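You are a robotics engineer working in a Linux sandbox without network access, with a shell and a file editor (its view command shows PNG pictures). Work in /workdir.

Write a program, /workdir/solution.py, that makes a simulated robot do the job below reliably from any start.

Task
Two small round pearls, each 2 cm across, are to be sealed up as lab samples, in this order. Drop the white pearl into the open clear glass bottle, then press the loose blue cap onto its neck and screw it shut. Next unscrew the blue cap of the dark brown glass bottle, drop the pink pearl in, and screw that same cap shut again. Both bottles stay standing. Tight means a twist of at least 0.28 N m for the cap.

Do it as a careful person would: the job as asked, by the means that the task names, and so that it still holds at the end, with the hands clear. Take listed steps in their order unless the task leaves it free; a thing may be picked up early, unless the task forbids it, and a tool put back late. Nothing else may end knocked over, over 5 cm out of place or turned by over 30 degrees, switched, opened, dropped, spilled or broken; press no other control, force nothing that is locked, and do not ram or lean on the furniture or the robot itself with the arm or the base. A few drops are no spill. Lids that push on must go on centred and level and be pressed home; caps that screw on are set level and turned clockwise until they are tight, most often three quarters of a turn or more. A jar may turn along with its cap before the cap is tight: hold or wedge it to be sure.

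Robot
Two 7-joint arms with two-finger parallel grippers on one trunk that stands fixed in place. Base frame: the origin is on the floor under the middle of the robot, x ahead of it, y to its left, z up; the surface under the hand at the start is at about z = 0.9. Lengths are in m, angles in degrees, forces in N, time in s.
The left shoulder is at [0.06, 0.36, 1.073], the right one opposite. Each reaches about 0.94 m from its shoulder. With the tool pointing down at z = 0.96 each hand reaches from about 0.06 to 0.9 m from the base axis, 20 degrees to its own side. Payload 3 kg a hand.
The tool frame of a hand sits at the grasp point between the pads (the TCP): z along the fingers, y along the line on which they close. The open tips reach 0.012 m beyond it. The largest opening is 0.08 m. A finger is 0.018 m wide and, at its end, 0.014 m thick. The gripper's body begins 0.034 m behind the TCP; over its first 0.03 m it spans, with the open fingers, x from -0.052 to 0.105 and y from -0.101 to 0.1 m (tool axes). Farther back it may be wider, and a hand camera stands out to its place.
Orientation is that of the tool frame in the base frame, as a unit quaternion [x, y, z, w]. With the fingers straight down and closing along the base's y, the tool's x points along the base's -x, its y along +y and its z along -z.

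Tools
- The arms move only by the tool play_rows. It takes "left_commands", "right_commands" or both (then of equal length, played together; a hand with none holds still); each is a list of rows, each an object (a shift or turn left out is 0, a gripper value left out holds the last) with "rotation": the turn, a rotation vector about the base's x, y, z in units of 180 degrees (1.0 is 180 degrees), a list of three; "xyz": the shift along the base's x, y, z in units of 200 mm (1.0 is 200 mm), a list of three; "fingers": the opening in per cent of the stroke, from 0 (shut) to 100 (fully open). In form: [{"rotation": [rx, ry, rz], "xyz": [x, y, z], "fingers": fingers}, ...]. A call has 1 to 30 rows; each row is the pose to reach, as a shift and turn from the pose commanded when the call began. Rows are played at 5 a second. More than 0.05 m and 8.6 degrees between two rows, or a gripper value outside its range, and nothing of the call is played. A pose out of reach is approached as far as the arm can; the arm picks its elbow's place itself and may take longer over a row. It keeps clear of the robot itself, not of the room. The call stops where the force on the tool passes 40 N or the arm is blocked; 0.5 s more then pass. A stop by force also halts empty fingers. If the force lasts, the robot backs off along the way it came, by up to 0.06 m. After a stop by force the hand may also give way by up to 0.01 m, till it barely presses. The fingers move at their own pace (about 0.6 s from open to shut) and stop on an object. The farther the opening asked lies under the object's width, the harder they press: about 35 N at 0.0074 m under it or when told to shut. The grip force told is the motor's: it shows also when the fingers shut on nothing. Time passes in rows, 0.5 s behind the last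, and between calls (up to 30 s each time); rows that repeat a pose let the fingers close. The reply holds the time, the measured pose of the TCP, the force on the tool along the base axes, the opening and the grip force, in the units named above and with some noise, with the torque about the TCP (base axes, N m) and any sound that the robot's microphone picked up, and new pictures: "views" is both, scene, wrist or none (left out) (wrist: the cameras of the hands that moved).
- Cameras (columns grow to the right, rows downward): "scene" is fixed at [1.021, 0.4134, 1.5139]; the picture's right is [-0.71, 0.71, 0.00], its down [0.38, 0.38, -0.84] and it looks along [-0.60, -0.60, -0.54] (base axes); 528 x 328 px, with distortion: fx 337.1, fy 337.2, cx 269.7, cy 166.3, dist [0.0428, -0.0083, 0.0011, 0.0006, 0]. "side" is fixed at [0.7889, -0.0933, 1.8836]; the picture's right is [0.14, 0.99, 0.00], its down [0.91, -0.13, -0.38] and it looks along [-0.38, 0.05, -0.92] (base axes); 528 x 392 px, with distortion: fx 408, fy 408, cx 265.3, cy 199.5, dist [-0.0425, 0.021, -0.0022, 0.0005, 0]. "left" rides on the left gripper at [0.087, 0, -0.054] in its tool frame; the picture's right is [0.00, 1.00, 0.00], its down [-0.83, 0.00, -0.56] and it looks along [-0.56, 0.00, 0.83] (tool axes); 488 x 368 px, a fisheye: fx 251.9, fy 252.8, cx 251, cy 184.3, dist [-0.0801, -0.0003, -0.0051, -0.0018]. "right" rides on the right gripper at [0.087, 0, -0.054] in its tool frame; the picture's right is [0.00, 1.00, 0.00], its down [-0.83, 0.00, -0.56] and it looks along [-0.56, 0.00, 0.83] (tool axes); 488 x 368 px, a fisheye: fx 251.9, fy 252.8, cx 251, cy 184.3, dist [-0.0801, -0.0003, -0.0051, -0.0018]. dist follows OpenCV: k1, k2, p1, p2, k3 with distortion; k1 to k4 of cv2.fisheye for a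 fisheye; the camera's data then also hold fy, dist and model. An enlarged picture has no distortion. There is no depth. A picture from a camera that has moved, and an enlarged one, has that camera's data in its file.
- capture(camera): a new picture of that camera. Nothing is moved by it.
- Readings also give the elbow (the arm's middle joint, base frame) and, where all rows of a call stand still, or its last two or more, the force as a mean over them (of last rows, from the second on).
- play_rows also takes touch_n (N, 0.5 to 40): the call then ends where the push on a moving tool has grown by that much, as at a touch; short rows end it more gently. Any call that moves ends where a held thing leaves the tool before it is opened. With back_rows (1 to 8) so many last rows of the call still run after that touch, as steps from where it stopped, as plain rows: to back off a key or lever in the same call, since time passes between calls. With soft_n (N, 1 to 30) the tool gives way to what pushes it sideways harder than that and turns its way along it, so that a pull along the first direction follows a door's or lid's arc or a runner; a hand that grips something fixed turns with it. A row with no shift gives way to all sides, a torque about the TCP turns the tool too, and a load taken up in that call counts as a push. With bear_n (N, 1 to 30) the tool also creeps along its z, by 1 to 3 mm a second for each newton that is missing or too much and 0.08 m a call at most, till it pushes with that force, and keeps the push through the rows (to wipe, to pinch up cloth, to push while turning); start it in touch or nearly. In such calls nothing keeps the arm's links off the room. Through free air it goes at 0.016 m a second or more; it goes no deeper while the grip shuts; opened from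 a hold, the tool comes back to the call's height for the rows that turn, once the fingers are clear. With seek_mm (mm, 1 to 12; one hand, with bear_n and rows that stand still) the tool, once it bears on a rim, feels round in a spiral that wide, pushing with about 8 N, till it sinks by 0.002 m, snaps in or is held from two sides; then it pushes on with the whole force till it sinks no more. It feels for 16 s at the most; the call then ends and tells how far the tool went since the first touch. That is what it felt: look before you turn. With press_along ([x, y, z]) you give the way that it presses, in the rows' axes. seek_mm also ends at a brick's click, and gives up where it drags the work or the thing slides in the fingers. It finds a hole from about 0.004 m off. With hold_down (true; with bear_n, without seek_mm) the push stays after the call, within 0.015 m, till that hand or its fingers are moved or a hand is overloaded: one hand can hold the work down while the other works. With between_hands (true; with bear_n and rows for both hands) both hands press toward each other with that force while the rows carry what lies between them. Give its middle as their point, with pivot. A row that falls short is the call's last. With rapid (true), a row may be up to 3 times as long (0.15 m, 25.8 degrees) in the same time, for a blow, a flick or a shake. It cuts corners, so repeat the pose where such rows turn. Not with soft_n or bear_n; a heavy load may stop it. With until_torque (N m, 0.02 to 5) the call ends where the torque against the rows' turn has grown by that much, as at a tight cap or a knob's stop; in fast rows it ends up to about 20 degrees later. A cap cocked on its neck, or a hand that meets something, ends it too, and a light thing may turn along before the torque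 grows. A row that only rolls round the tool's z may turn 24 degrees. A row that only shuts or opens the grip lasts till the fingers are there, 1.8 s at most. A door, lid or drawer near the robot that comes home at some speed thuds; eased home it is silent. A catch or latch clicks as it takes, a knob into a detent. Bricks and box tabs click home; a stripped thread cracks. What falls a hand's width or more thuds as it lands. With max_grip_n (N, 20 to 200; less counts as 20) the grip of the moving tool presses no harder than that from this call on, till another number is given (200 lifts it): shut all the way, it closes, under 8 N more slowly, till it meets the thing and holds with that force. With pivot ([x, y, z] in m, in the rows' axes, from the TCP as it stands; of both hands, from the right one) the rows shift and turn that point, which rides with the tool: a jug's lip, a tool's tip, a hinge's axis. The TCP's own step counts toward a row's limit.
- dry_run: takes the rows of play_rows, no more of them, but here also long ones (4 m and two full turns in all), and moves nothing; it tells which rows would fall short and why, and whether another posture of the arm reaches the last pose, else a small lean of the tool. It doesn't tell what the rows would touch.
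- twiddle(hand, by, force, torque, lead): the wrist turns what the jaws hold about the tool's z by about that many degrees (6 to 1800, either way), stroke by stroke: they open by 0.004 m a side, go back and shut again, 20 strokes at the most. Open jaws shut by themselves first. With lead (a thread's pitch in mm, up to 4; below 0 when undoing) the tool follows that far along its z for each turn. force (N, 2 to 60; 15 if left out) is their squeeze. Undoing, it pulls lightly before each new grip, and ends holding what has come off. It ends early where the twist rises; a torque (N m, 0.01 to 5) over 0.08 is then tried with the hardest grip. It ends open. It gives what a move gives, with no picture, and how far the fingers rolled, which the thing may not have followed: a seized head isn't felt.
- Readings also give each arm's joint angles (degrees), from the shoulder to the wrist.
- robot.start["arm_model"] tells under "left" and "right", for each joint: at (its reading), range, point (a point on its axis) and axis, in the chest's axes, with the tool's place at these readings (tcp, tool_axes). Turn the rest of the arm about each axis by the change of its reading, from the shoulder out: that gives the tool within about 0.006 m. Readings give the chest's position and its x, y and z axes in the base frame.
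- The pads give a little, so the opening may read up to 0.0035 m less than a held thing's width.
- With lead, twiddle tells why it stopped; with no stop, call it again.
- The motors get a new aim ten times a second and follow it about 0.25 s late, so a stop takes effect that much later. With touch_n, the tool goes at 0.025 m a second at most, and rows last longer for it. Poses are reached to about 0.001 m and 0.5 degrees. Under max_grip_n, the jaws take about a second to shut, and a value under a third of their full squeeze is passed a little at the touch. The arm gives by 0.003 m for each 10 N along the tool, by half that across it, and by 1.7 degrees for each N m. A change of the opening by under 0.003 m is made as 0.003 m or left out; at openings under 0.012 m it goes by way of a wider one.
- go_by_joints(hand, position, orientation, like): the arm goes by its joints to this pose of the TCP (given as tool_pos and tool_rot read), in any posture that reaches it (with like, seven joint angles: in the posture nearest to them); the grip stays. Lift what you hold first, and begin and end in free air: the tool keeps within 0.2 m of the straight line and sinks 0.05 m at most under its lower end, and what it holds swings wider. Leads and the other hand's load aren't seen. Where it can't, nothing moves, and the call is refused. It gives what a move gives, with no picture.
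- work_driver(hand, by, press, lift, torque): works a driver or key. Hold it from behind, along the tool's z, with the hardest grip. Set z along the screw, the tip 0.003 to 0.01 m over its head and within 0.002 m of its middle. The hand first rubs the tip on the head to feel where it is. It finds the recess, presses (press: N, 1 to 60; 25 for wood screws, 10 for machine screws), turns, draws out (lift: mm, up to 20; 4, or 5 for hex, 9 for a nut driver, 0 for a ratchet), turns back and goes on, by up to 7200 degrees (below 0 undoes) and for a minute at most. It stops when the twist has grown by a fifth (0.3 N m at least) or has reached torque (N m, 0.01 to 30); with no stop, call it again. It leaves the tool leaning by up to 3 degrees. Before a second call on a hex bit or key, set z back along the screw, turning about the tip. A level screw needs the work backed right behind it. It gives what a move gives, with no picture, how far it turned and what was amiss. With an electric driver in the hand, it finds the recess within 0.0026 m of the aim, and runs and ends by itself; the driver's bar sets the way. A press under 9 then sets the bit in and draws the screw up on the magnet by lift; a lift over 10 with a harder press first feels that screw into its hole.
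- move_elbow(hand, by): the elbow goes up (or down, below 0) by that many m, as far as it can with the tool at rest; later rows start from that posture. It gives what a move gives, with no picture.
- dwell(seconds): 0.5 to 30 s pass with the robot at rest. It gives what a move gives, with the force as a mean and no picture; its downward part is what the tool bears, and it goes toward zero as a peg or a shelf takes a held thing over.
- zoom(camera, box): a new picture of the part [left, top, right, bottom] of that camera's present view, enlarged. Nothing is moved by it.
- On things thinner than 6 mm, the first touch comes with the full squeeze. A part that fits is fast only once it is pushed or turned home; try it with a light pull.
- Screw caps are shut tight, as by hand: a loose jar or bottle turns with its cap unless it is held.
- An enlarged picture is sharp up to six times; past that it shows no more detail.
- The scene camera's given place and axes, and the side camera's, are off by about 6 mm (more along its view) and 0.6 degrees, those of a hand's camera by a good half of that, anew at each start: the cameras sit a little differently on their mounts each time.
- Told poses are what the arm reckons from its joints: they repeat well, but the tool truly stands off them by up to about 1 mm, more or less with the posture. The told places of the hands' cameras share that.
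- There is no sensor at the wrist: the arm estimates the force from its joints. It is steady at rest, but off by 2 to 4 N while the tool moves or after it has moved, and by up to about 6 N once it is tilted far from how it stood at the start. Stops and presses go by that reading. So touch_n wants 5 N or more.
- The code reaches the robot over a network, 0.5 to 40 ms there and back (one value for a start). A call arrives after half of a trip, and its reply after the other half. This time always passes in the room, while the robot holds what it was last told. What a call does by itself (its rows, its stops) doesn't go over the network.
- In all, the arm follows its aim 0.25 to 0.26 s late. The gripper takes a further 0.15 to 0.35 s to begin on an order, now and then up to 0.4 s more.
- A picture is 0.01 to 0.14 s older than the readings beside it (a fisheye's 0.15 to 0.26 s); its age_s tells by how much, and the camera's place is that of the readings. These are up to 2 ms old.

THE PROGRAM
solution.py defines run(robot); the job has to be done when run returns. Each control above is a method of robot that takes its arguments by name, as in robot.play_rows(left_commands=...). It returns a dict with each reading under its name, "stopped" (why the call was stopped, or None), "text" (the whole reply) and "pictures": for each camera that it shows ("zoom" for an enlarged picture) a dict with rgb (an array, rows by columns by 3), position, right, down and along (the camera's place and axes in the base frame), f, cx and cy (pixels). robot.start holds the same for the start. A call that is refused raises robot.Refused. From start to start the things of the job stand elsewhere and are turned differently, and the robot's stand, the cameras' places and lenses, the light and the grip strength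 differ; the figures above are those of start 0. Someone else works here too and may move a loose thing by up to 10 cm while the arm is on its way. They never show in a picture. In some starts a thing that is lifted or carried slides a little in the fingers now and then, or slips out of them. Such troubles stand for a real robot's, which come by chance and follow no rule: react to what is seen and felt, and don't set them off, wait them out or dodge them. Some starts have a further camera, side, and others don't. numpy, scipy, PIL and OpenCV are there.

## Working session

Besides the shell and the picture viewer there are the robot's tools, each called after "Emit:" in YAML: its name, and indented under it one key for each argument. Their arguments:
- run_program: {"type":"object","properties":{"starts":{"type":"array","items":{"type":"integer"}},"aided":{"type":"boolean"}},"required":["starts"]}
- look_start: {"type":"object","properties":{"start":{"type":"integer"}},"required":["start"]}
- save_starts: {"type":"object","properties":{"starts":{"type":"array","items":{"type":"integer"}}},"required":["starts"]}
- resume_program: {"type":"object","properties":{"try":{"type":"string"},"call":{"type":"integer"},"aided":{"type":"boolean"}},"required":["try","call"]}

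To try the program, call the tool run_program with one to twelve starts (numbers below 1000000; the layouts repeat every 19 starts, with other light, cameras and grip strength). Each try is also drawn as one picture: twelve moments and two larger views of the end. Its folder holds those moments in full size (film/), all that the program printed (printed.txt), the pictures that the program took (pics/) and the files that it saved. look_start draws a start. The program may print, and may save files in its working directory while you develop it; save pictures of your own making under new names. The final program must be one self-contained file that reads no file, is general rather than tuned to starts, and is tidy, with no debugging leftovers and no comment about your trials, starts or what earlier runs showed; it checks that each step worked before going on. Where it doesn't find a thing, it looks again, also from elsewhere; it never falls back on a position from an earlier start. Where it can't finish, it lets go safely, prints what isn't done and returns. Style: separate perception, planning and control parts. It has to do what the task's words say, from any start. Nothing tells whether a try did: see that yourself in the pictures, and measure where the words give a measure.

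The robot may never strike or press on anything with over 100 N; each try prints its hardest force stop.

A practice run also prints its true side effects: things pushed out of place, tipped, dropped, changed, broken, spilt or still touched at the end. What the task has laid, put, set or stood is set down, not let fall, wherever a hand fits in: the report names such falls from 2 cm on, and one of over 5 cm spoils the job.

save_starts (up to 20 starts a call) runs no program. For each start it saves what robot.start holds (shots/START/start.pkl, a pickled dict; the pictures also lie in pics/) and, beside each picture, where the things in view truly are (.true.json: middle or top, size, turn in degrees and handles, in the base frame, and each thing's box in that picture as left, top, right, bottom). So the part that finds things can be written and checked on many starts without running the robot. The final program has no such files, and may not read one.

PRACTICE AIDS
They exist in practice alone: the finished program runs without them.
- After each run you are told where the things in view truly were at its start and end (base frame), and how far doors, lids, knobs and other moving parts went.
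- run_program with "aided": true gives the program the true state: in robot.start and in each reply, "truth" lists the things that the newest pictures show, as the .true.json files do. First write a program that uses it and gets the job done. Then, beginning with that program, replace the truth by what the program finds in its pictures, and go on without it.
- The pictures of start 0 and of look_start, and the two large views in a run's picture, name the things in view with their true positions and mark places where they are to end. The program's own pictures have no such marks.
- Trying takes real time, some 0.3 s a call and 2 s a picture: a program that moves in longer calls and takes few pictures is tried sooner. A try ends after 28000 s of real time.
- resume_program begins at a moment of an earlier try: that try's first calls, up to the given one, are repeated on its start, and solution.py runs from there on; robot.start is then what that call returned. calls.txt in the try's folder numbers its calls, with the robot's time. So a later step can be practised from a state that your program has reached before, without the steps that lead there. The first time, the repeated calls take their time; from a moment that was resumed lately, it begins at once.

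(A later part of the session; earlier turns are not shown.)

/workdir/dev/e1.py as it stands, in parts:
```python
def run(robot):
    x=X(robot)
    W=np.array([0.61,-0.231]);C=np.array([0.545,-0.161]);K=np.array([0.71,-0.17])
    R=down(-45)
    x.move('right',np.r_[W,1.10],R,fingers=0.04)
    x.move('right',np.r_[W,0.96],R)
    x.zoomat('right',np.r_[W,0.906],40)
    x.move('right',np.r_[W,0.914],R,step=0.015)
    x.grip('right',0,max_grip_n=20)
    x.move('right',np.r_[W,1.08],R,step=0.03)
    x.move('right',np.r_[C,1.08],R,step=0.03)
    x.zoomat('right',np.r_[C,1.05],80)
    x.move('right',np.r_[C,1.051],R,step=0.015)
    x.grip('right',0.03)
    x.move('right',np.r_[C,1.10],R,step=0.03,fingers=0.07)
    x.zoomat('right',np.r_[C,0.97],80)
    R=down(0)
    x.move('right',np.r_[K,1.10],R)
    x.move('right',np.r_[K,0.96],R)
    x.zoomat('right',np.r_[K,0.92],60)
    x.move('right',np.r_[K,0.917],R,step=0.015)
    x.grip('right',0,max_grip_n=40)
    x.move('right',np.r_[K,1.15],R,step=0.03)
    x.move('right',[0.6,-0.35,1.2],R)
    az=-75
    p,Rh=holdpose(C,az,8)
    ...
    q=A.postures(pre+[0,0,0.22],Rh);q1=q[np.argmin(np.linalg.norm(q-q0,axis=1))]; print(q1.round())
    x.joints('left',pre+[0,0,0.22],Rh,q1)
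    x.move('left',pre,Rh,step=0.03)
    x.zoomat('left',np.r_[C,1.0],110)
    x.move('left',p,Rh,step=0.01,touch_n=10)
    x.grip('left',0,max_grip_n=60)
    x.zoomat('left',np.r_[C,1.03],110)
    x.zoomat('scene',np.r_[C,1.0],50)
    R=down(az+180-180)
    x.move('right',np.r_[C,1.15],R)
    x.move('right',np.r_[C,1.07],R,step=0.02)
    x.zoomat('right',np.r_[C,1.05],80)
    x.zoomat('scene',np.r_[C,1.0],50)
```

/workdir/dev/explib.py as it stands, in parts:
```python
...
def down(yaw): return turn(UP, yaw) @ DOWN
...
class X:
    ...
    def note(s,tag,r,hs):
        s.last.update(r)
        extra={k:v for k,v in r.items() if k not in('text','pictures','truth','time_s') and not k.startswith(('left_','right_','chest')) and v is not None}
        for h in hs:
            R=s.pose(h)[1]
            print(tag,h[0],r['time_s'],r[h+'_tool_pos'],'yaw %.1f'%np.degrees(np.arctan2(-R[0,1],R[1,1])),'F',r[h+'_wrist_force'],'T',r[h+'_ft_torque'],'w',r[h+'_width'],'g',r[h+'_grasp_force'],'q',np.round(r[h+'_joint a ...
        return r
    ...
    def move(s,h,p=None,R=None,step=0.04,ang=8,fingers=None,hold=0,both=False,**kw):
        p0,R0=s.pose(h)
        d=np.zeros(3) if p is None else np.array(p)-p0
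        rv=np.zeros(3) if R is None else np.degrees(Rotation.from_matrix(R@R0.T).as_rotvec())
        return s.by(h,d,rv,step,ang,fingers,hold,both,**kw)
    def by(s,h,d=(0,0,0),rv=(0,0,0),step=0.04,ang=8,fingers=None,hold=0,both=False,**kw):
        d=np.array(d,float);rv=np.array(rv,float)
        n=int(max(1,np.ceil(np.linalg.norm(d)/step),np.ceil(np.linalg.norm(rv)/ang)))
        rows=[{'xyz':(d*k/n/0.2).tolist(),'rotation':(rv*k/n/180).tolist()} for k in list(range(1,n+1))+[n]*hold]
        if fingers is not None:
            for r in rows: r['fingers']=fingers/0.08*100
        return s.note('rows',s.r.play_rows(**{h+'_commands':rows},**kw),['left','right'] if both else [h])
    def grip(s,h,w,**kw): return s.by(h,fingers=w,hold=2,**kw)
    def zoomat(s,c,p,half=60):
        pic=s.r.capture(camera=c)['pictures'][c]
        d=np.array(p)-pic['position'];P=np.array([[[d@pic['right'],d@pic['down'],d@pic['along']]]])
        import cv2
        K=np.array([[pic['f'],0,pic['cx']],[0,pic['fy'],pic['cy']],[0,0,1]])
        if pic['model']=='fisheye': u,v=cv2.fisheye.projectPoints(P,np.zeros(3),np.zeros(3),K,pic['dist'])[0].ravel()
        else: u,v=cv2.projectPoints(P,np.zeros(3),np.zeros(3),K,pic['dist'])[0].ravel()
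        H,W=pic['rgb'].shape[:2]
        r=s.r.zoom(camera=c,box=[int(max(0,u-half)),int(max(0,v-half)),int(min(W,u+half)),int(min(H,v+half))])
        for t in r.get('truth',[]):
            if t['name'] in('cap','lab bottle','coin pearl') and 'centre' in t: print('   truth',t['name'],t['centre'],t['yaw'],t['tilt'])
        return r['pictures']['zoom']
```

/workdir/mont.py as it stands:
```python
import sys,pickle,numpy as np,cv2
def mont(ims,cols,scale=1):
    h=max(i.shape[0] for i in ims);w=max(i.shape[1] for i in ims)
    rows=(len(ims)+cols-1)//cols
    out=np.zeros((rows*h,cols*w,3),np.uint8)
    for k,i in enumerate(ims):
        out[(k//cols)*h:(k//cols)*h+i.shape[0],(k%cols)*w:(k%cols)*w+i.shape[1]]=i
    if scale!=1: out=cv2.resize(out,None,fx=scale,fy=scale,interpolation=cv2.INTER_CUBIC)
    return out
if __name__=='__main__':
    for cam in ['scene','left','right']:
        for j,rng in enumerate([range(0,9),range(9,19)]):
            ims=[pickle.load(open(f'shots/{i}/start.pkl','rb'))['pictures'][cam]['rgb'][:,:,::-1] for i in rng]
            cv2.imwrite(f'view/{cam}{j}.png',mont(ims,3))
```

```bash
cd /workdir; grep -v truth runs/004_start10/printed.txt | cut -c1-260
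```

```text
rows r 1.7 [0.6091, -0.2309, 1.1008] yaw -45.0 F [-1.6, 1.3, 0.7] T [0.0, -0.2, 0.08] w 0.0402 g 0.0 q [6, 2, 7, 112, 0, 66, 58] {"right joints allow a turn about the tool's z of": [60.0, -260.0]}
rows r 3.0 [0.6119, -0.2278, 0.9729] yaw -44.7 F [-1.4, 1.2, 27.5] T [1.59, 1.45, 0.12] w 0.0402 g 0.0 q [6, 11, 8, 120, 1, 50, 57] {"right joints allow a turn about the tool's z of": [60.0, -300.0]}
rows r 3.9 [0.6124, -0.226, 0.9696] yaw -44.7 F [-0.3, 0.5, 1.0] T [0.16, 0.02, 0.17] w 0.0402 g 0.1 q [5, 11, 8, 120, 4, 51, 55] {'stopped': 'stopped in row 2 (right hand): the force on the tool passed its limit at 63 N (the readings are from after the stop);
rows r 6.2 [0.6122, -0.2273, 0.971] yaw -44.9 F [-1.9, 0.2, 2.8] T [0.36, 0.03, 0.13] w 0.0 g 0.2 q [5, 11, 8, 120, 3, 51, 56] {"right joints allow a turn about the tool's z of": [60.0, -270.0], 'stops so far': '1, the hardest at 63 N'}
rows r 7.5 [0.6104, -0.2309, 1.0779] yaw -44.8 F [-0.6, 0.0, -2.9] T [-0.04, -0.16, 0.18] w 0.0 g 0.0 q [6, 2, 8, 115, -1, 62, 58] {"right joints allow a turn about the tool's z of": [60.0, -260.0], 'stops so far': '1, the hardest at 63 N'}
rows r 8.8 [0.5452, -0.1608, 1.0806] yaw -45.1 F [0.2, -0.8, -2.8] T [-0.07, -0.17, 0.0] w 0.0 g 0.0 q [10, -4, 12, 122, 1, 62, 67] {"right joints allow a turn about the tool's z of": [50.0, -270.0], 'stops so far': '1, the hardest at 63 N'}
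rows r 9.8 [0.545, -0.1612, 1.0513] yaw -45.0 F [0.2, 1.3, -1.3] T [-0.05, -0.29, 0.1] w 0.0 g 0.0 q [10, -3, 12, 125, 1, 58, 67] {"right joints allow a turn about the tool's z of": [50.0, -270.0], 'stops so far': '1, the hardest at 63 N'}
rows r 11.3 [0.5451, -0.1612, 1.0512] yaw -45.2 F [0.9, -0.4, -3.1] T [0.03, -0.11, 0.15] w 0.03 g 0.1 q [10, -3, 12, 125, 1, 58, 67] {"right joints allow a turn about the tool's z of": [50.0, -270.0], 'stops so far': '1, the hardest at 63 N'}
rows r 12.2 [0.5448, -0.161, 1.0998] yaw -45.0 F [-1.4, 1.2, -3.7] T [-0.13, -0.26, 0.22] w 0.0698 g 0.1 q [10, -5, 12, 120, 1, 65, 66] {"right joints allow a turn about the tool's z of": [50.0, -270.0], 'stops so far': '1, the hardest at 63 N'}
rows r 13.9 [0.7099, -0.1697, 1.0999] yaw 0.5 F [-0.8, 2.8, -3.9] T [-0.06, -0.29, 0.01] w 0.0698 g 0.1 q [7, 23, 12, 83, -5, 75, 19] {"right joints allow a turn about the tool's z of": [100.0, -240.0], 'stops so far': '1, the hardest at 63 N'}
rows r 15.2 [0.712, -0.1714, 0.9726] yaw -0.0 F [6.2, -3.9, 20.9] T [0.37, 2.05, 0.31] w 0.0698 g 0.1 q [7, 30, 11, 91, -5, 62, 19] {"right joints allow a turn about the tool's z of": [110.0, -250.0], 'stops so far': '1, the hardest at 63 N'}
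rows r 16.1 [0.7123, -0.1707, 0.9701] yaw 0.1 F [0.0, 0.0, -1.0] T [0.05, 0.1, 0.16] w 0.0698 g 0.0 q [7, 31, 11, 90, -4, 64, 18] {'stopped': 'stopped in row 3 (right hand): the force on the tool passed its limit at 53 N (the readings are from after the stop);
rows r 18.2 [0.7126, -0.171, 0.9709] yaw -0.0 F [1.3, -0.6, 1.1] T [0.15, 0.34, 0.01] w 0.0 g 22.3 q [7, 31, 11, 90, -4, 63, 18] {"right joints allow a turn about the tool's z of": [110.0, -250.0], 'stops so far': '2, the hardest at 63 N'}
rows r 19.9 [0.7091, -0.1699, 1.1488] yaw -0.0 F [0.3, 0.1, -2.8] T [0.04, -0.09, 0.13] w 0.0 g 21.9 q [8, 22, 11, 78, -4, 80, 19] {"right joints allow a turn about the tool's z of": [100.0, -240.0], 'stops so far': '2, the hardest at 63 N'}
rows r 21.6 [0.6001, -0.3502, 1.2] yaw 0.1 F [0.4, 0.6, -2.4] T [-0.04, -0.01, 0.25] w 0.0 g 21.9 q [-3, -4, 4, 105, 1, 79, 0] {"right joints allow a turn about the tool's z of": [110.0, -210.0], 'stops so far': '2, the hardest at 63 N'}
hold posture [ 29.  28.  12. 114. 133.  49.  23.] 0.9294864914200113
[ -9.  -3.  46. 123. 116.  43.  53.]
joints l 25.1 [0.525, -0.0873, 1.1867] yaw 105.0 F [2.0, 2.3, 0.6] T [-0.12, 0.19, -0.34] w 0.08 g 0.1 q [-1, -3, 39, 123, 116, 42, 53] {'stops so far': '2, the hardest at 63 N'}
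rows l 27.2 [0.5253, -0.0876, 0.9666] yaw 104.9 F [1.8, 0.1, 1.1] T [0.01, 0.2, -0.17] w 0.08 g 0.0 q [2, 23, 35, 125, 127, 48, 18] {"left joints allow a turn about the tool's z of": [230.0, -190.0], 'stops so far': '2, the hardest at 63 N'}
rows l 30.5 [0.5432, -0.154, 0.9572] yaw 104.9 F [0.3, 0.7, 0.3] T [-0.08, 0.07, -0.07] w 0.08 g 0.0 q [9, 33, 34, 113, 129, 42, 16] {"left joints allow a turn about the tool's z of": [240.0, -190.0], 'stops so far': '2, the hardest at 63 N'}
rows l 32.2 [0.5433, -0.1539, 0.9571] yaw 105.3 F [-0.3, 0.5, 1.5] T [-0.11, 0.06, 0.07] w 0.0 g 20.4 q [9, 33, 34, 113, 130, 41, 16] {"left joints allow a turn about the tool's z of": [240.0, -190.0], 'stops so far': '2, the hardest at 63 N'}
rows r 34.7 [0.5451, -0.1613, 1.1504] yaw -75.5 F [-0.2, 0.3, -2.6] T [-0.16, -0.15, 0.23] w 0.0 g 21.9 q [3, -7, 19, 114, 2, 72, 96] {"right joints allow a turn about the tool's z of": [20.0, -300.0], 'stops so far': '2, the hardest at 63 N'}
rows r 36.3 [0.5477, -0.1542, 1.1286] yaw -74.8 F [0.3, 2.0, 6.2] T [0.27, 0.09, 0.0] w 0.0 g 0.0 q [3, -7, 18, 118, 8, 67, 92] {'stopped': 'stopped in row 5 (right hand): the force on the tool passed its limit at 53 N (the readings are from after the stop); t
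```

View /workdir/runs/004_start10/film.png

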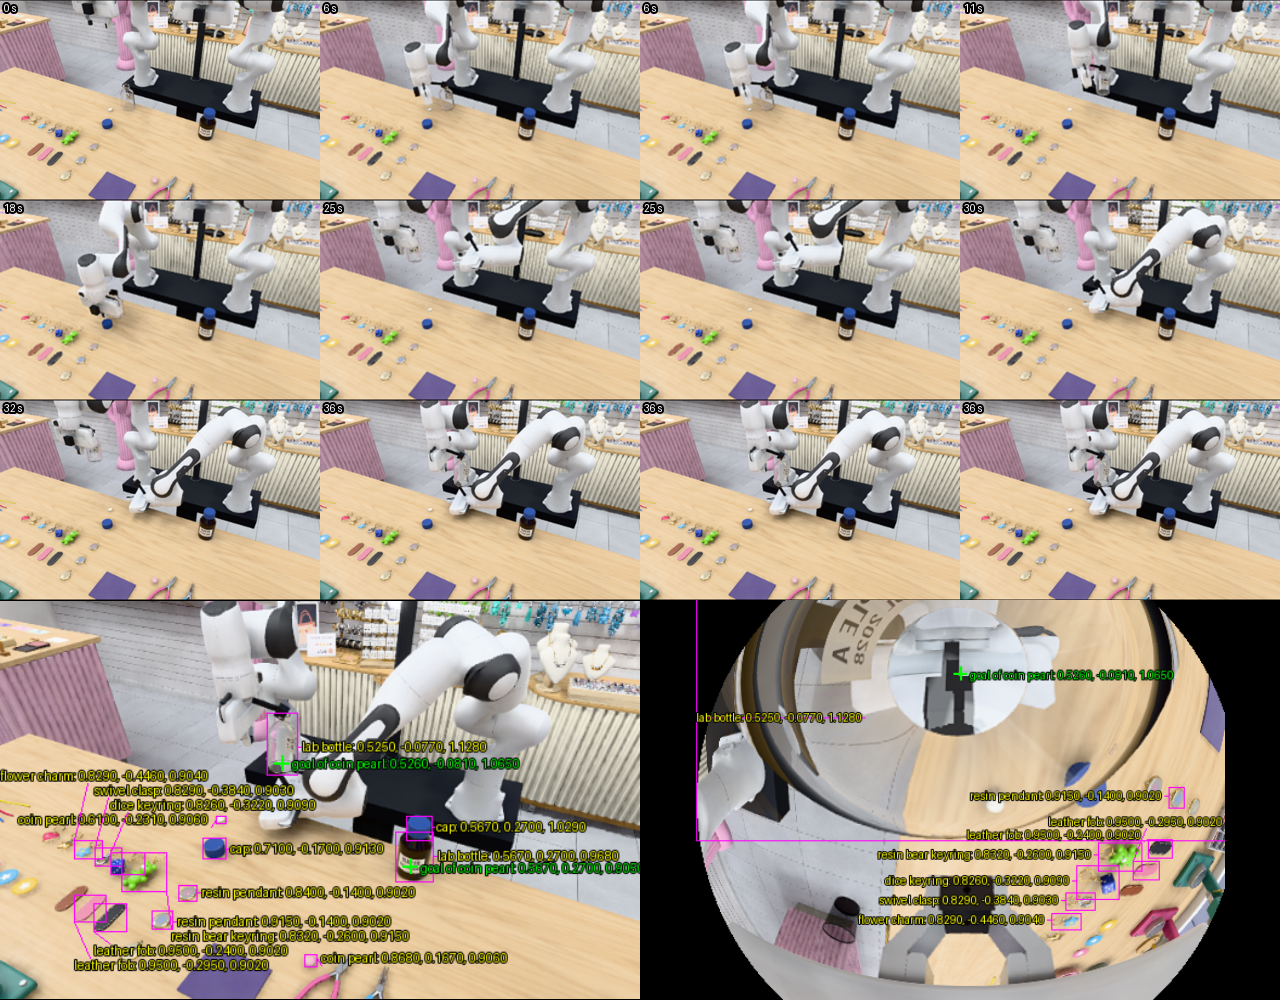

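```bash
cd /workdir/dev; python3 - <<'E'
s=open('e1.py').read()
s=s.replace("    R=down(-45)\n","    R=down(135)\n").replace("""    R=down(0)
""","""    R=down(0)
""").replace("R=down(az+180-180)","R=down(az+180)")
open('e1.py','w').write(s)
s=open('explib.py').read()
s=s.replace("""not k.startswith(('left_','right_','chest'))""","""not k.startswith(('left','right','chest','stops so','stopped in'))""")
s=s.replace("""if t['name'] in('cap','lab bottle','coin pearl') and 'centre' in t:""","""if t['name'] in('cap','lab bottle','coin pearl') and 'centre' in t and np.linalg.norm(np.array(t['centre'])[:2]-p[:2])<0.06:""")
open('explib.py','w').write(s)
E
cat kin.py explib.py e1.py > ../solution.py
```

```text
(no output)
```

Emit:
run_program:
  starts: [10]
  aided: true

```text
start 10: the program ran to its end; ended at 43 s after 39 calls; force stops 0; side effects: lab bottle is still touched; lab bottle/cap is still touched; picture: runs/005_start10/film.png
truly, at the start (base frame, m): coin pearl middle [0.61, -0.231, 0.906], turned -158.0 degrees; lab bottle top [0.545, -0.161, 0.905], turned -90.0 degrees; lab bottle middle [0.545, -0.161, 0.968], turned -90.0 degrees; lab bottle middle [0.567, 0.27, 0.968], turned 93.0 degrees; coin pearl middle [0.868, 0.167, 0.906], turned -150.0 degrees; lab bottle top [0.567, 0.27, 0.905], turned 93.0 degrees; cap middle [0.567, 0.27, 1.029], turned 93.0 degrees; cap middle [0.71, -0.17, 0.913], turned 90.0 degrees
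truly, at the end (base frame, m): coin pearl middle [0.543, -0.161, 0.911], turned -158.0 degrees; lab bottle middle [0.544, -0.161, 0.968], turned -90.0 degrees; lab bottle middle [0.567, 0.27, 0.968], turned 93.0 degrees; coin pearl middle [0.868, 0.167, 0.906], turned -150.0 degrees; lab bottle top [0.567, 0.27, 0.905], turned 93.0 degrees; cap middle [0.545, -0.161, 1.067], turned -165.0 degrees; resin pendant middle [0.84, -0.14, 0.902], turned 90.0 degrees; resin bear keyring middle [0.832, -0.26, 0.915], turned 83.0 degrees; dice keyring middle [0.826, -0.322, 0.909], turned 83.0 degrees; resin pendant middle [0.915, -0.14, 0.902], turned 90.0 degrees; swivel clasp middle [0.829, -0.384, 0.903], turned 84.0 degrees; leather fob middle [0.95, -0.24, 0.902], turned -175.0 degrees; flower charm middle [0.829, -0.446, 0.904], turned 89.0 degrees; cap middle [0.567, 0.27, 1.029], turned 93.0 degrees; leather fob middle [0.95, -0.295, 0.902], turned -173.0 degrees
4] {}
   truth coin pearl [0.544, -0.161, 0.911] -158.0 0
   truth lab bottle [0.545, -0.161, 0.968] -90.0 0
rows r 19.4 [0.7108, -0.1697, 1.1007] yaw -0.3 F [-1.4, -0.8, -0.1] T [0.11, -0.15, 0.19] w 0.0694 g 0.1 q [16, 23, 1, 83, -1, 75, 17] {}
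rows r 20.7 [0.7092, -0.1701, 0.9606] yaw 0.5 F [1.8, 0.7, -0.9] T [0.04, 0.31, 0.1] w 0.0694 g 0.1 q [15, 28, 1, 96, -1, 56, 16] {}
   truth cap [0.71, -0.17, 0.913] 90.0 0
rows r 21.9 [0.7098, -0.1702, 0.9166] yaw 0.0 F [-0.5, -0.9, 1.0] T [0.2, 0.0, 0.22] w 0.0694 g 0.0 q [15, 32, 1, 96, -1, 52, 17] {}
rows r 24.1 [0.7099, -0.1703, 0.9161] yaw 0.0 F [-2.1, 0.0, -0.9] T [0.06, -0.05, 0.23] w 0.0472 g 28.4 q [15, 32, 1, 96, -1, 52, 17] {}
rows r 26.2 [0.7106, -0.17, 1.1503] yaw -0.1 F [1.0, 0.5, -0.8] T [0.17, 0.15, 0.13] w 0.0472 g 28.4 q [15, 23, 2, 76, -1, 82, 17] {}
rows r 27.9 [0.5993, -0.3499, 1.2004] yaw -0.0 F [0.9, -1.4, -1.1] T [0.22, 0.02, 0.13] w 0.0472 g 28.3 q [6, -4, -5, 104, 0, 80, 1] {}
hold posture [ 29.  28.  12. 114. 133.  49.  23.] 0.9294864914200113
[ -9.  -3.  46. 123. 116.  43.  53.]
joints l 31.3 [0.5253, -0.0873, 1.1864] yaw 105.2 F [1.7, 1.2, 1.3] T [-0.04, 0.11, -0.2] w 0.08 g 0.1 q [-7, -3, 45, 123, 116, 43, 53] {}
rows l 33.4 [0.5253, -0.0876, 0.9674] yaw 104.8 F [1.7, 0.9, 0.7] T [-0.18, 0.23, -0.19] w 0.08 g 0.0 q [-4, 25, 42, 125, 126, 46, 16] {}
   truth coin pearl [0.544, -0.161, 0.911] -158.0 0
   truth lab bottle [0.545, -0.161, 0.968] -90.0 0
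rows l 36.7 [0.5431, -0.1541, 0.9566] yaw 105.0 F [2.7, 1.1, 0.9] T [-0.04, 0.1, -0.39] w 0.08 g 0.2 q [4, 35, 40, 112, 128, 39, 14] {}
rows l 38.2 [0.5431, -0.154, 0.9564] yaw 104.9 F [2.7, 2.3, 0.8] T [-0.1, 0.14, -0.44] w 0.0675 g 28.1 q [4, 35, 40, 112, 128, 39, 14] {}
   truth coin pearl [0.543, -0.161, 0.911] -158.0 0
   truth lab bottle [0.544, -0.161, 0.968] -90.0 0
   truth coin pearl [0.543, -0.161, 0.911] -158.0 0
   truth lab bottle [0.544, -0.161, 0.968] -90.0 0
rows r 41.5 [0.5455, -0.1615, 1.1497] yaw 104.8 F [0.3, -1.7, -0.8] T [0.14, 0.04, 0.12] w 0.0472 g 28.3 q [19, -7, 3, 114, 0, 72, -83] {}
rows r 42.8 [0.5445, -0.1605, 1.0699] yaw 105.2 F [0.7, 0.5, 0.1] T [-0.01, 0.05, 0.11] w 0.0472 g 27.9 q [19, -4, 3, 123, 0, 60, -83] {}
   truth coin pearl [0.543, -0.161, 0.911] -158.0 0
   truth lab bottle [0.544, -0.161, 0.968] -90.0 0
   truth cap [0.545, -0.161, 1.067] -165.0 1
   truth coin pearl [0.543, -0.161, 0.911] -158.0 0
   truth lab bottle [0.544, -0.161, 0.968] -90.0 0
   truth cap [0.545, -0.161, 1.067] -165.0 1
```

```bash
cd /workdir; head -12 runs/005_start10/printed.txt | cut -c1-200; ls runs/005_start10/pics/*zoom.png; python3 -c "
import cv2,glob
from mont import mont
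cv2.imwrite('view/a.png',mont([cv2.imread(f) for f in sorted(glob.glob('runs/005_start10/pics/*zoom.png'))],3,0.9))"
```

```text
rows r 3.9 [0.6098, -0.2311, 1.0999] yaw 135.1 F [-1.3, -0.8, 1.5] T [0.3, 0.0, 0.18] w 0.0402 g 0.1 q [9, 2, 4, 112, 0, 66, -122] {}
rows r 5.4 [0.6098, -0.2311, 0.9601] yaw 135.0 F [0.8, 0.6, 0.4] T [0.1, -0.03, 0.15] w 0.0402 g 0.0 q [9, 11, 4, 122, -1, 48, -121] {}
   truth coin pearl [0.61, -0.231, 0.906] -158.0 0
rows r 6.8 [0.6103, -0.2308, 0.9144] yaw 135.0 F [1.7, 0.1, 1.1] T [0.12, 0.19, 0.16] w 0.0402 g 0.1 q [9, 15, 4, 124, -2, 41, -120] {}
rows r 9.2 [0.6103, -0.231, 0.9142] yaw 135.0 F [1.7, 0.1, 1.1] T [0.11, 0.2, 0.16] w 0.0195 g 17.0 q [9, 15, 4, 124, -2, 41, -120] {}
rows r 10.9 [0.6101, -0.2305, 1.0807] yaw 134.8 F [-0.5, -0.6, -0.5] T [0.22, -0.07, 0.09] w 0.0195 g 16.3 q [8, 2, 5, 114, 0, 63, -122] {}
rows r 12.2 [0.5451, -0.161, 1.0793] yaw 135.2 F [-0.6, 1.0, -1.2] T [0.1, -0.08, 0.24] w 0.0195 g 16.7 q [12, -4, 10, 122, 1, 62, -114] {}
   truth coin pearl [0.545, -0.161, 1.071] -157.0 1
   truth lab bottle [0.545, -0.161, 0.968] -90.0 0
rows r 13.1 [0.5441, -0.1614, 1.0505] yaw 134.7 F [-0.4, -0.9, 0.3] T [0.2, -0.03, 0.18] w 0.0195 g 16.3 q [12, -3, 10, 125, 0, 58, -112] {}
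rows r 14.6 [0.5449, -0.1611, 1.0507] yaw 134.7 F [-0.7, -1.5, 0.2] T [0.24, 0.0, 0.15] w 0.0296 g 0.0 q [12, -3, 10, 125, 0, 58, -112] {'heard': 'thud'}
rows r 15.5 [0.5447, -0.1613, 1.0994] yaw 135.2 F [-0.8, 0.5, -3.1] T [0.07, -0.18, 0.13] w 0.0694 g 0.1 q [12, -5, 10, 120, 1, 65, -114] {}
runs/005_start10/pics/005_zoom.png
runs/005_start10/pics/012_zoom.png
runs/005_start10/pics/017_zoom.png
runs/005_start10/pics/022_zoom.png
runs/005_start10/pics/032_zoom.png
runs/005_start10/pics/037_zoom.png
runs/005_start10/pics/039_zoom.png
runs/005_start10/pics/043_zoom.png
runs/005_start10/pics/045_zoom.png
```

View /workdir/view/a.png

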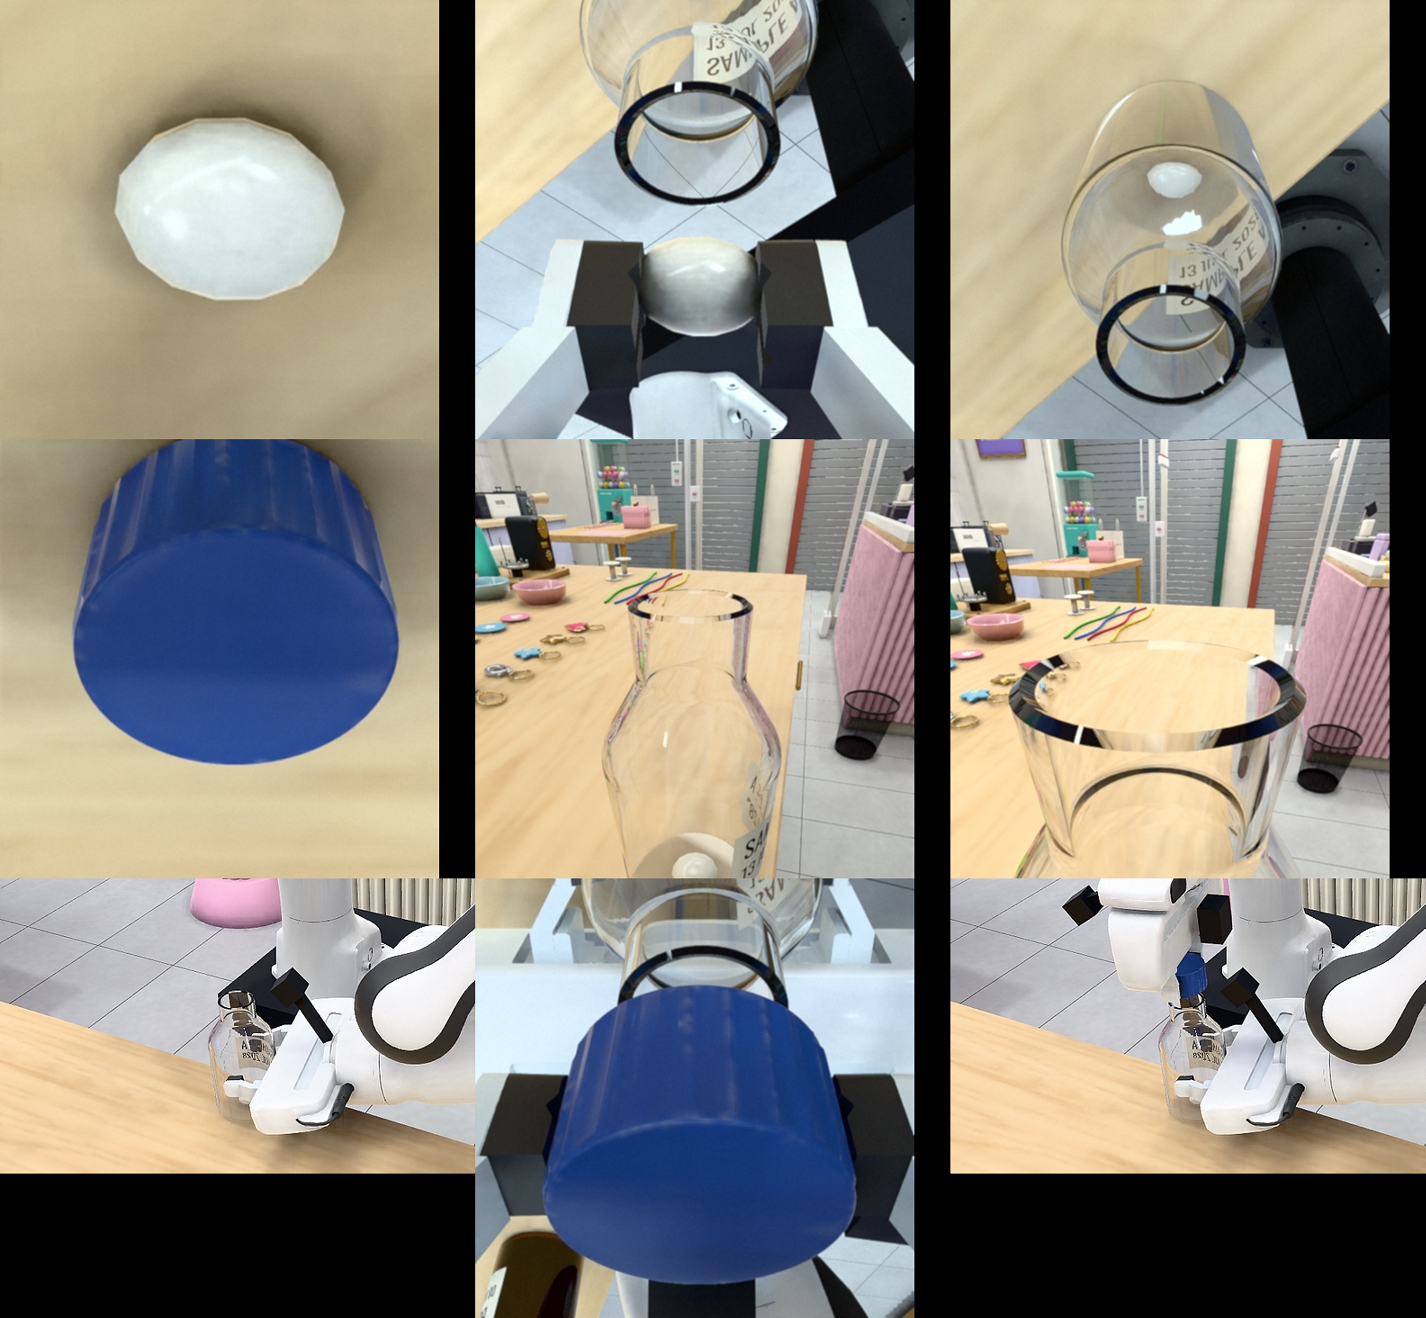

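```bash
cd /workdir/dev; cat > e2.py <<'E'
def run(robot):
    x=X(robot)
    print([k for k in robot.start if not k.startswith(('left','right'))])
    x.note('dwell',robot.dwell(seconds=0.5),['left','right'])
    C=np.array([0.5445,-0.161]); c3=np.r_[C,1.03]
    x.move('right',np.r_[C,1.056],step=0.01)
    x.zoomat('left',c3,110)
    x.by('right',(0,0,-0.03),step=0.003,touch_n=6,both=True)
    x.zoomat('left',c3,110)
    x.by('right',hold=9,bear_n=10,both=True)
    x.zoomat('left',c3,110)
    for k in range(2):
        x.by('right',rv=(0,0,-20),ang=5,bear_n=10,until_torque=0.3,both=True)
        x.zoomat('left',c3,110)
    x.zoomat('scene',c3,40)
    x.grip('right',0.056)
    x.zoomat('left',c3,110)
    for k in range(7):
        x.by('right',rv=(0,0,70 ),ang=15)
        x.grip('right',0)
        r=x.by('right',rv=(0,0,-70),ang=7,bear_n=8,until_torque=0.3,both=True)
        x.zoomat('left',c3,110)
        if r['stopped']: break
        x.grip('right',0.056)
    x.zoomat('scene',c3,40)
E
cat kin.py explib.py e2.py > ../solution.py; tail -3 ../runs/005_start10/calls.txt
```

```text
37 42.9 s zoom
38 42.9 s capture
39 42.9 s zoom
```

Emit:
resume_program:
  try: "005_start10"
  call: 39
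  aided: true

```text
start 10: the program ran to its end; ended at 83 s after 46 calls; force stops 0; side effects: lab bottle is still touched; lab bottle/cap is still touched; picture: runs/006_start10/film.png
truly, at the start (base frame, m): coin pearl middle [0.61, -0.231, 0.906], turned -158.0 degrees; lab bottle top [0.545, -0.161, 0.905], turned -90.0 degrees; lab bottle middle [0.545, -0.161, 0.968], turned -90.0 degrees; lab bottle middle [0.567, 0.27, 0.968], turned 93.0 degrees; coin pearl middle [0.868, 0.167, 0.906], turned -150.0 degrees; lab bottle top [0.567, 0.27, 0.905], turned 93.0 degrees; cap middle [0.567, 0.27, 1.029], turned 93.0 degrees; cap middle [0.71, -0.17, 0.913], turned 90.0 degrees
truly, at the end (base frame, m): coin pearl middle [0.56, -0.176, 0.911], turned -145.0 degrees; lab bottle top [0.552, -0.174, 0.906], turned -77.0 degrees; lab bottle middle [0.553, -0.175, 0.968], turned -77.0 degrees; lab bottle middle [0.567, 0.27, 0.968], turned 93.0 degrees; coin pearl middle [0.868, 0.167, 0.906], turned -150.0 degrees; lab bottle top [0.567, 0.27, 0.905], turned 93.0 degrees; cap middle [0.554, -0.176, 1.032], turned -31.0 degrees; resin pendant middle [0.84, -0.14, 0.902], turned 90.0 degrees; resin bear keyring middle [0.832, -0.26, 0.915], turned 83.0 degrees; dice keyring middle [0.826, -0.322, 0.909], turned 83.0 degrees; resin pendant middle [0.915, -0.14, 0.902], turned 90.0 degrees; swivel clasp middle [0.829, -0.384, 0.903], turned 84.0 degrees; leather fob middle [0.95, -0.24, 0.902], turned -175.0 degrees; flower charm middle [0.829, -0.446, 0.904], turned 89.0 degrees; cap middle [0.567, 0.27, 1.029], turned 93.0 degrees; leather fob middle [0.95, -0.295, 0.902], turned -173.0 degrees
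s r 65.1 [0.5448, -0.1612, 1.026] yaw 135.0 F [0.2, 1.4, -1.5] T [-0.13, -0.04, 0.29] w 0.046 g 28.5 q [18, -1, 4, 127, 0, 54, -113] {}
rows l 67.6 [0.5435, -0.1537, 0.9568] yaw 104.9 F [2.1, 1.4, 0.1] T [-0.2, 0.13, -0.12] w 0.0675 g 28.2 q [4, 35, 40, 112, 128, 39, 14] {}
rows r 67.6 [0.5436, -0.161, 1.0252] yaw 65.3 F [-3.0, -0.8, 5.9] T [0.06, -0.02, 0.29] w 0.046 g 27.8 q [17, -1, 5, 127, 0, 54, -43] 
   truth coin pearl [0.543, -0.161, 0.911] -158.0 0
   truth lab bottle [0.545, -0.161, 0.968] -90.0 0
   truth cap [0.545, -0.161, 1.032] 16.0 0
rows r 69.5 [0.5436, -0.1612, 1.0252] yaw 65.3 F [0.3, 0.1, -1.4] T [0.11, -0.04, 0.32] w 0.0562 g 0.0 q [17, -1, 5, 127, 0, 54, -43] {}
rows r 71.2 [0.5449, -0.161, 1.0219] yaw 135.4 F [1.1, 0.3, -1.0] T [0.05, 0.14, 0.24] w 0.0562 g 0.1 q [17, -1, 5, 127, 0, 54, -113] {}
rows r 73.2 [0.5448, -0.1611, 1.0219] yaw 135.1 F [1.4, 0.7, 0.9] T [0.0, 0.21, 0.19] w 0.0472 g 28.1 q [17, -1, 5, 127, 0, 54, -113] {}
rows l 76.5 [0.5437, -0.1534, 0.9568] yaw 104.8 F [3.0, 3.8, 0.8] T [-0.36, 0.21, -0.37] w 0.0675 g 27.8 q [4, 35, 40, 112, 128, 39, 14] {}
rows r 76.5 [0.5441, -0.1612, 1.0211] yaw 65.0 F [-5.0, -3.1, 11.4] T [0.14, -0.02, 0.14] w 0.0472 g 27.9 q [17, -1, 6, 128, 0, 53, -43] 
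   truth coin pearl [0.543, -0.161, 0.911] -158.0 0
   truth lab bottle [0.545, -0.161, 0.968] -90.0 0
   truth cap [0.545, -0.161, 1.031] -55.0 0
rows r 78.2 [0.5446, -0.161, 1.0211] yaw 65.1 F [-1.7, -0.4, -0.3] T [0.1, -0.27, 0.07] w 0.0562 g 0.0 q [17, -1, 6, 128, 0, 53, -43] {}
rows r 80.5 [0.5442, -0.1614, 1.0175] yaw 135.4 F [-0.7, -3.2, 2.6] T [0.1, 0.09, 0.14] w 0.0562 g 0.6 q [17, -1, 6, 128, 0, 53, -113] {}
rows r 82.0 [0.5436, -0.1625, 1.018] yaw 135.3 F [-5.6, -5.1, 5.4] T [-0.17, 0.2, 0.07] w 0.0452 g 27.1 q [17, -1, 6, 127, 0, 54, -113] {}
rows l 82.9 [0.5473, -0.1499, 0.9543] yaw 105.0 F [1.5, 4.2, 1.0] T [-0.12, 0.33, -0.07] w 0.0628 g 21.9 q [4, 35, 40, 112, 128, 39, 14] {'stopped': 'stopped in row 2 (right hand): the torque grew by the amount asked; the commanded pose is now the measured one'}
rows r 82.9 [0.5427, -0.1624, 1.0185] yaw 132.0 F [-1.2, -1.3, 2.2] T [-0.03, 0.12, 0.1] w 0.0433 g 21.5 q [17, -1, 6, 128, -1, 54, -109] 
   truth coin pearl [0.56, -0.176, 0.911] -145.0 1
   truth lab bottle [0.553, -0.175, 0.968] -77.0 1
   truth cap [0.554, -0.176, 1.032] -31.0 1
   truth coin pearl [0.56, -0.176, 0.911] -145.0 1
   truth lab bottle [0.553, -0.175, 0.968] -77.0 1
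   truth cap [0.554, -0.176, 1.032] -31.0 1
```

```bash
cd /workdir; grep -v 'pearl' runs/006_start10/printed.txt | head -42 | cut -c1-300; python3 -c "
import cv2,glob
from mont import mont
cv2.imwrite('view/a.png',mont([cv2.imread(f) for f in sorted(glob.glob('runs/006_start10/pics/*zoom.png'))],4,0.7))"
```

```text
['stopped', 'text', 'time_s', 'chest position', 'chest axes', '3.29 times; it has an f, cx and cy of its own', 'truth', 'pictures', 'arm_model']
dwell l 43.9 [0.5433, -0.1538, 0.9568] yaw 104.9 F [2.1, 3.1, 0.7] T [-0.08, 0.1, -0.44] w 0.0675 g 28.1 q [4, 35, 40, 112, 128, 39, 14] {}
dwell r 43.9 [0.5445, -0.1604, 1.0703] yaw 105.2 F [1.3, 0.8, -0.2] T [-0.09, 0.12, 0.11] w 0.0472 g 28.1 q [19, -4, 3, 123, 0, 60, -83] 
rows r 44.8 [0.5441, -0.1614, 1.0557] yaw 105.2 F [-0.8, 1.4, -0.5] T [-0.09, -0.13, 0.16] w 0.0472 g 28.1 q [19, -3, 3, 125, 0, 58, -83] {}
   truth lab bottle [0.544, -0.161, 0.968] -90.0 0
   truth cap [0.545, -0.162, 1.053] -165.0 1
rows l 46.1 [0.5433, -0.1537, 0.9568] yaw 104.9 F [2.4, 2.7, 0.2] T [-0.16, 0.02, -0.41] w 0.0675 g 27.8 q [4, 35, 40, 112, 128, 39, 14] {'stopped': "stopped in row 4 (right hand): the force on the tool changed by as much as was asked; the commanded pose now lies on the row's line, as far along as t
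rows r 46.1 [0.544, -0.161, 1.052] yaw 105.2 F [1.6, -0.9, -0.8] T [0.06, 0.13, 0.15] w 0.0472 g 28.4 q [19, -3, 3, 125, 0, 58, -83] 
   truth lab bottle [0.544, -0.161, 0.968] -90.0 0
   truth cap [0.545, -0.162, 1.049] -165.0 1
rows l 48.6 [0.5434, -0.1537, 0.9569] yaw 104.9 F [4.0, 3.0, -0.2] T [-0.19, 0.11, -0.44] w 0.0675 g 28.1 q [4, 35, 40, 112, 128, 39, 14] {}
rows r 48.6 [0.5443, -0.1609, 1.0517] yaw 105.3 F [-2.6, -3.2, 10.6] T [0.36, 0.17, 0.19] w 0.0472 g 28.2 q [19, -3, 3, 125, 1, 58, -84] 
   truth lab bottle [0.544, -0.161, 0.968] -90.0 0
   truth cap [0.545, -0.162, 1.049] -165.0 1
rows l 50.0 [0.5431, -0.154, 0.9568] yaw 104.9 F [2.2, 1.4, 1.2] T [0.03, 0.0, -0.34] w 0.0675 g 28.2 q [4, 35, 40, 112, 128, 39, 14] {}
rows r 50.0 [0.5443, -0.1613, 1.0468] yaw 85.2 F [-1.6, -0.7, -1.4] T [0.06, -0.16, 0.11] w 0.0472 g 27.9 q [19, -2, 4, 125, 0, 57, -63] 
   truth lab bottle [0.544, -0.161, 0.968] -90.0 0
   truth cap [0.545, -0.162, 1.044] 175.0 1
rows l 51.3 [0.5435, -0.1539, 0.9569] yaw 104.8 F [4.3, 1.2, 0.6] T [-0.16, 0.15, -0.5] w 0.0675 g 28.0 q [4, 35, 40, 112, 128, 39, 14] {}
rows r 51.3 [0.5444, -0.1604, 1.0362] yaw 65.2 F [-5.2, 0.6, 12.5] T [0.05, 0.02, 0.18] w 0.0472 g 28.1 q [18, -2, 4, 126, 0, 56, -43] 
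   truth lab bottle [0.545, -0.161, 0.968] -90.0 0
   truth cap [0.545, -0.161, 1.033] 155.0 0
   truth lab bottle [0.545, -0.161, 0.968] -90.0 0
   truth cap [0.545, -0.161, 1.033] 155.0 0
rows r 53.2 [0.5442, -0.1604, 1.0362] yaw 65.3 F [0.0, -0.7, 0.3] T [0.15, -0.07, 0.13] w 0.0562 g 0.1 q [18, -2, 4, 126, 0, 56, -43] {}
   truth lab bottle [0.544, -0.161, 0.968] -90.0 0
   truth cap [0.544, -0.161, 1.033] 156.0 0
rows r 54.8 [0.5447, -0.1611, 1.0311] yaw 135.3 F [-0.9, 1.4, -0.2] T [-0.13, 0.01, 0.11] w 0.0562 g 0.2 q [19, -2, 4, 126, 0, 55, -113] {}
rows r 56.6 [0.5446, -0.1613, 1.0308] yaw 135.3 F [0.6, -0.3, -0.2] T [0.09, 0.09, 0.05] w 0.0464 g 27.8 q [19, -2, 4, 127, 0, 55, -113] {}
rows l 59.9 [0.5434, -0.1537, 0.9568] yaw 104.8 F [3.4, 1.8, -0.4] T [-0.32, 0.16, -0.33] w 0.0675 g 28.4 q [4, 35, 40, 112, 128, 39, 14] {}
rows r 59.9 [0.5439, -0.161, 1.0299] yaw 65.3 F [-2.9, -1.5, 7.9] T [0.15, 0.15, 0.15] w 0.0464 g 28.1 q [18, -2, 4, 127, 0, 55, -43] 
   truth lab bottle [0.544, -0.161, 0.968] -90.0 0
   truth cap [0.545, -0.161, 1.033] 85.0 0
rows r 61.6 [0.5438, -0.1612, 1.0299] yaw 65.3 F [0.5, -0.6, -0.9] T [0.17, 0.05, 0.14] w 0.0562 g 0.0 q [18, -2, 4, 127, 0, 55, -43] {}
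rows r 63.1 [0.5449, -0.1609, 1.026] yaw 135.4 F [0.0, -0.2, -1.4] T [0.04, 0.04, 0.22] w 0.0562 g 0.0 q [18, -1, 4, 127, 0, 54, -113] {}
rows r 65.1 [0.5448, -0.1612, 1.026] yaw 135.0 F [0.2, 1.4, -1.5] T [-0.13, -0.04, 0.29] w 0.046 g 28.5 q [18, -1, 4, 127, 0, 54, -113] {}
rows l 67.6 [0.5435, -0.1537, 0.9568] yaw 104.9 F [2.1, 1.4, 0.1] T [-0.2, 0.13, -0.12] w 0.0675 g 28.2 q [4, 35, 40, 112, 128, 39, 14] {}
rows r 67.6 [0.5436, -0.161, 1.0252] yaw 65.3 F [-3.0, -0.8, 5.9] T [0.06, -0.02, 0.29] w 0.046 g 27.8 q [17, -1, 5, 127, 0, 54, -43] 
   truth lab bottle [0.545, -0.161, 0.968] -90.0 0
   truth cap [0.545, -0.161, 1.032] 16.0 0
rows r 69.5 [0.5436, -0.1612, 1.0252] yaw 65.3 F [0.3, 0.1, -1.4] T [0.11, -0.04, 0.32] w 0.0562 g 0.0 q [17, -1, 5, 127, 0, 54, -43] {}
rows r 71.2 [0.5449, -0.161, 1.0219] yaw 135.4 F [1.1, 0.3, -1.0] T [0.05, 0.14, 0.24] w 0.0562 g 0.1 q [17, -1, 5, 127, 0, 54, -113] {}
```

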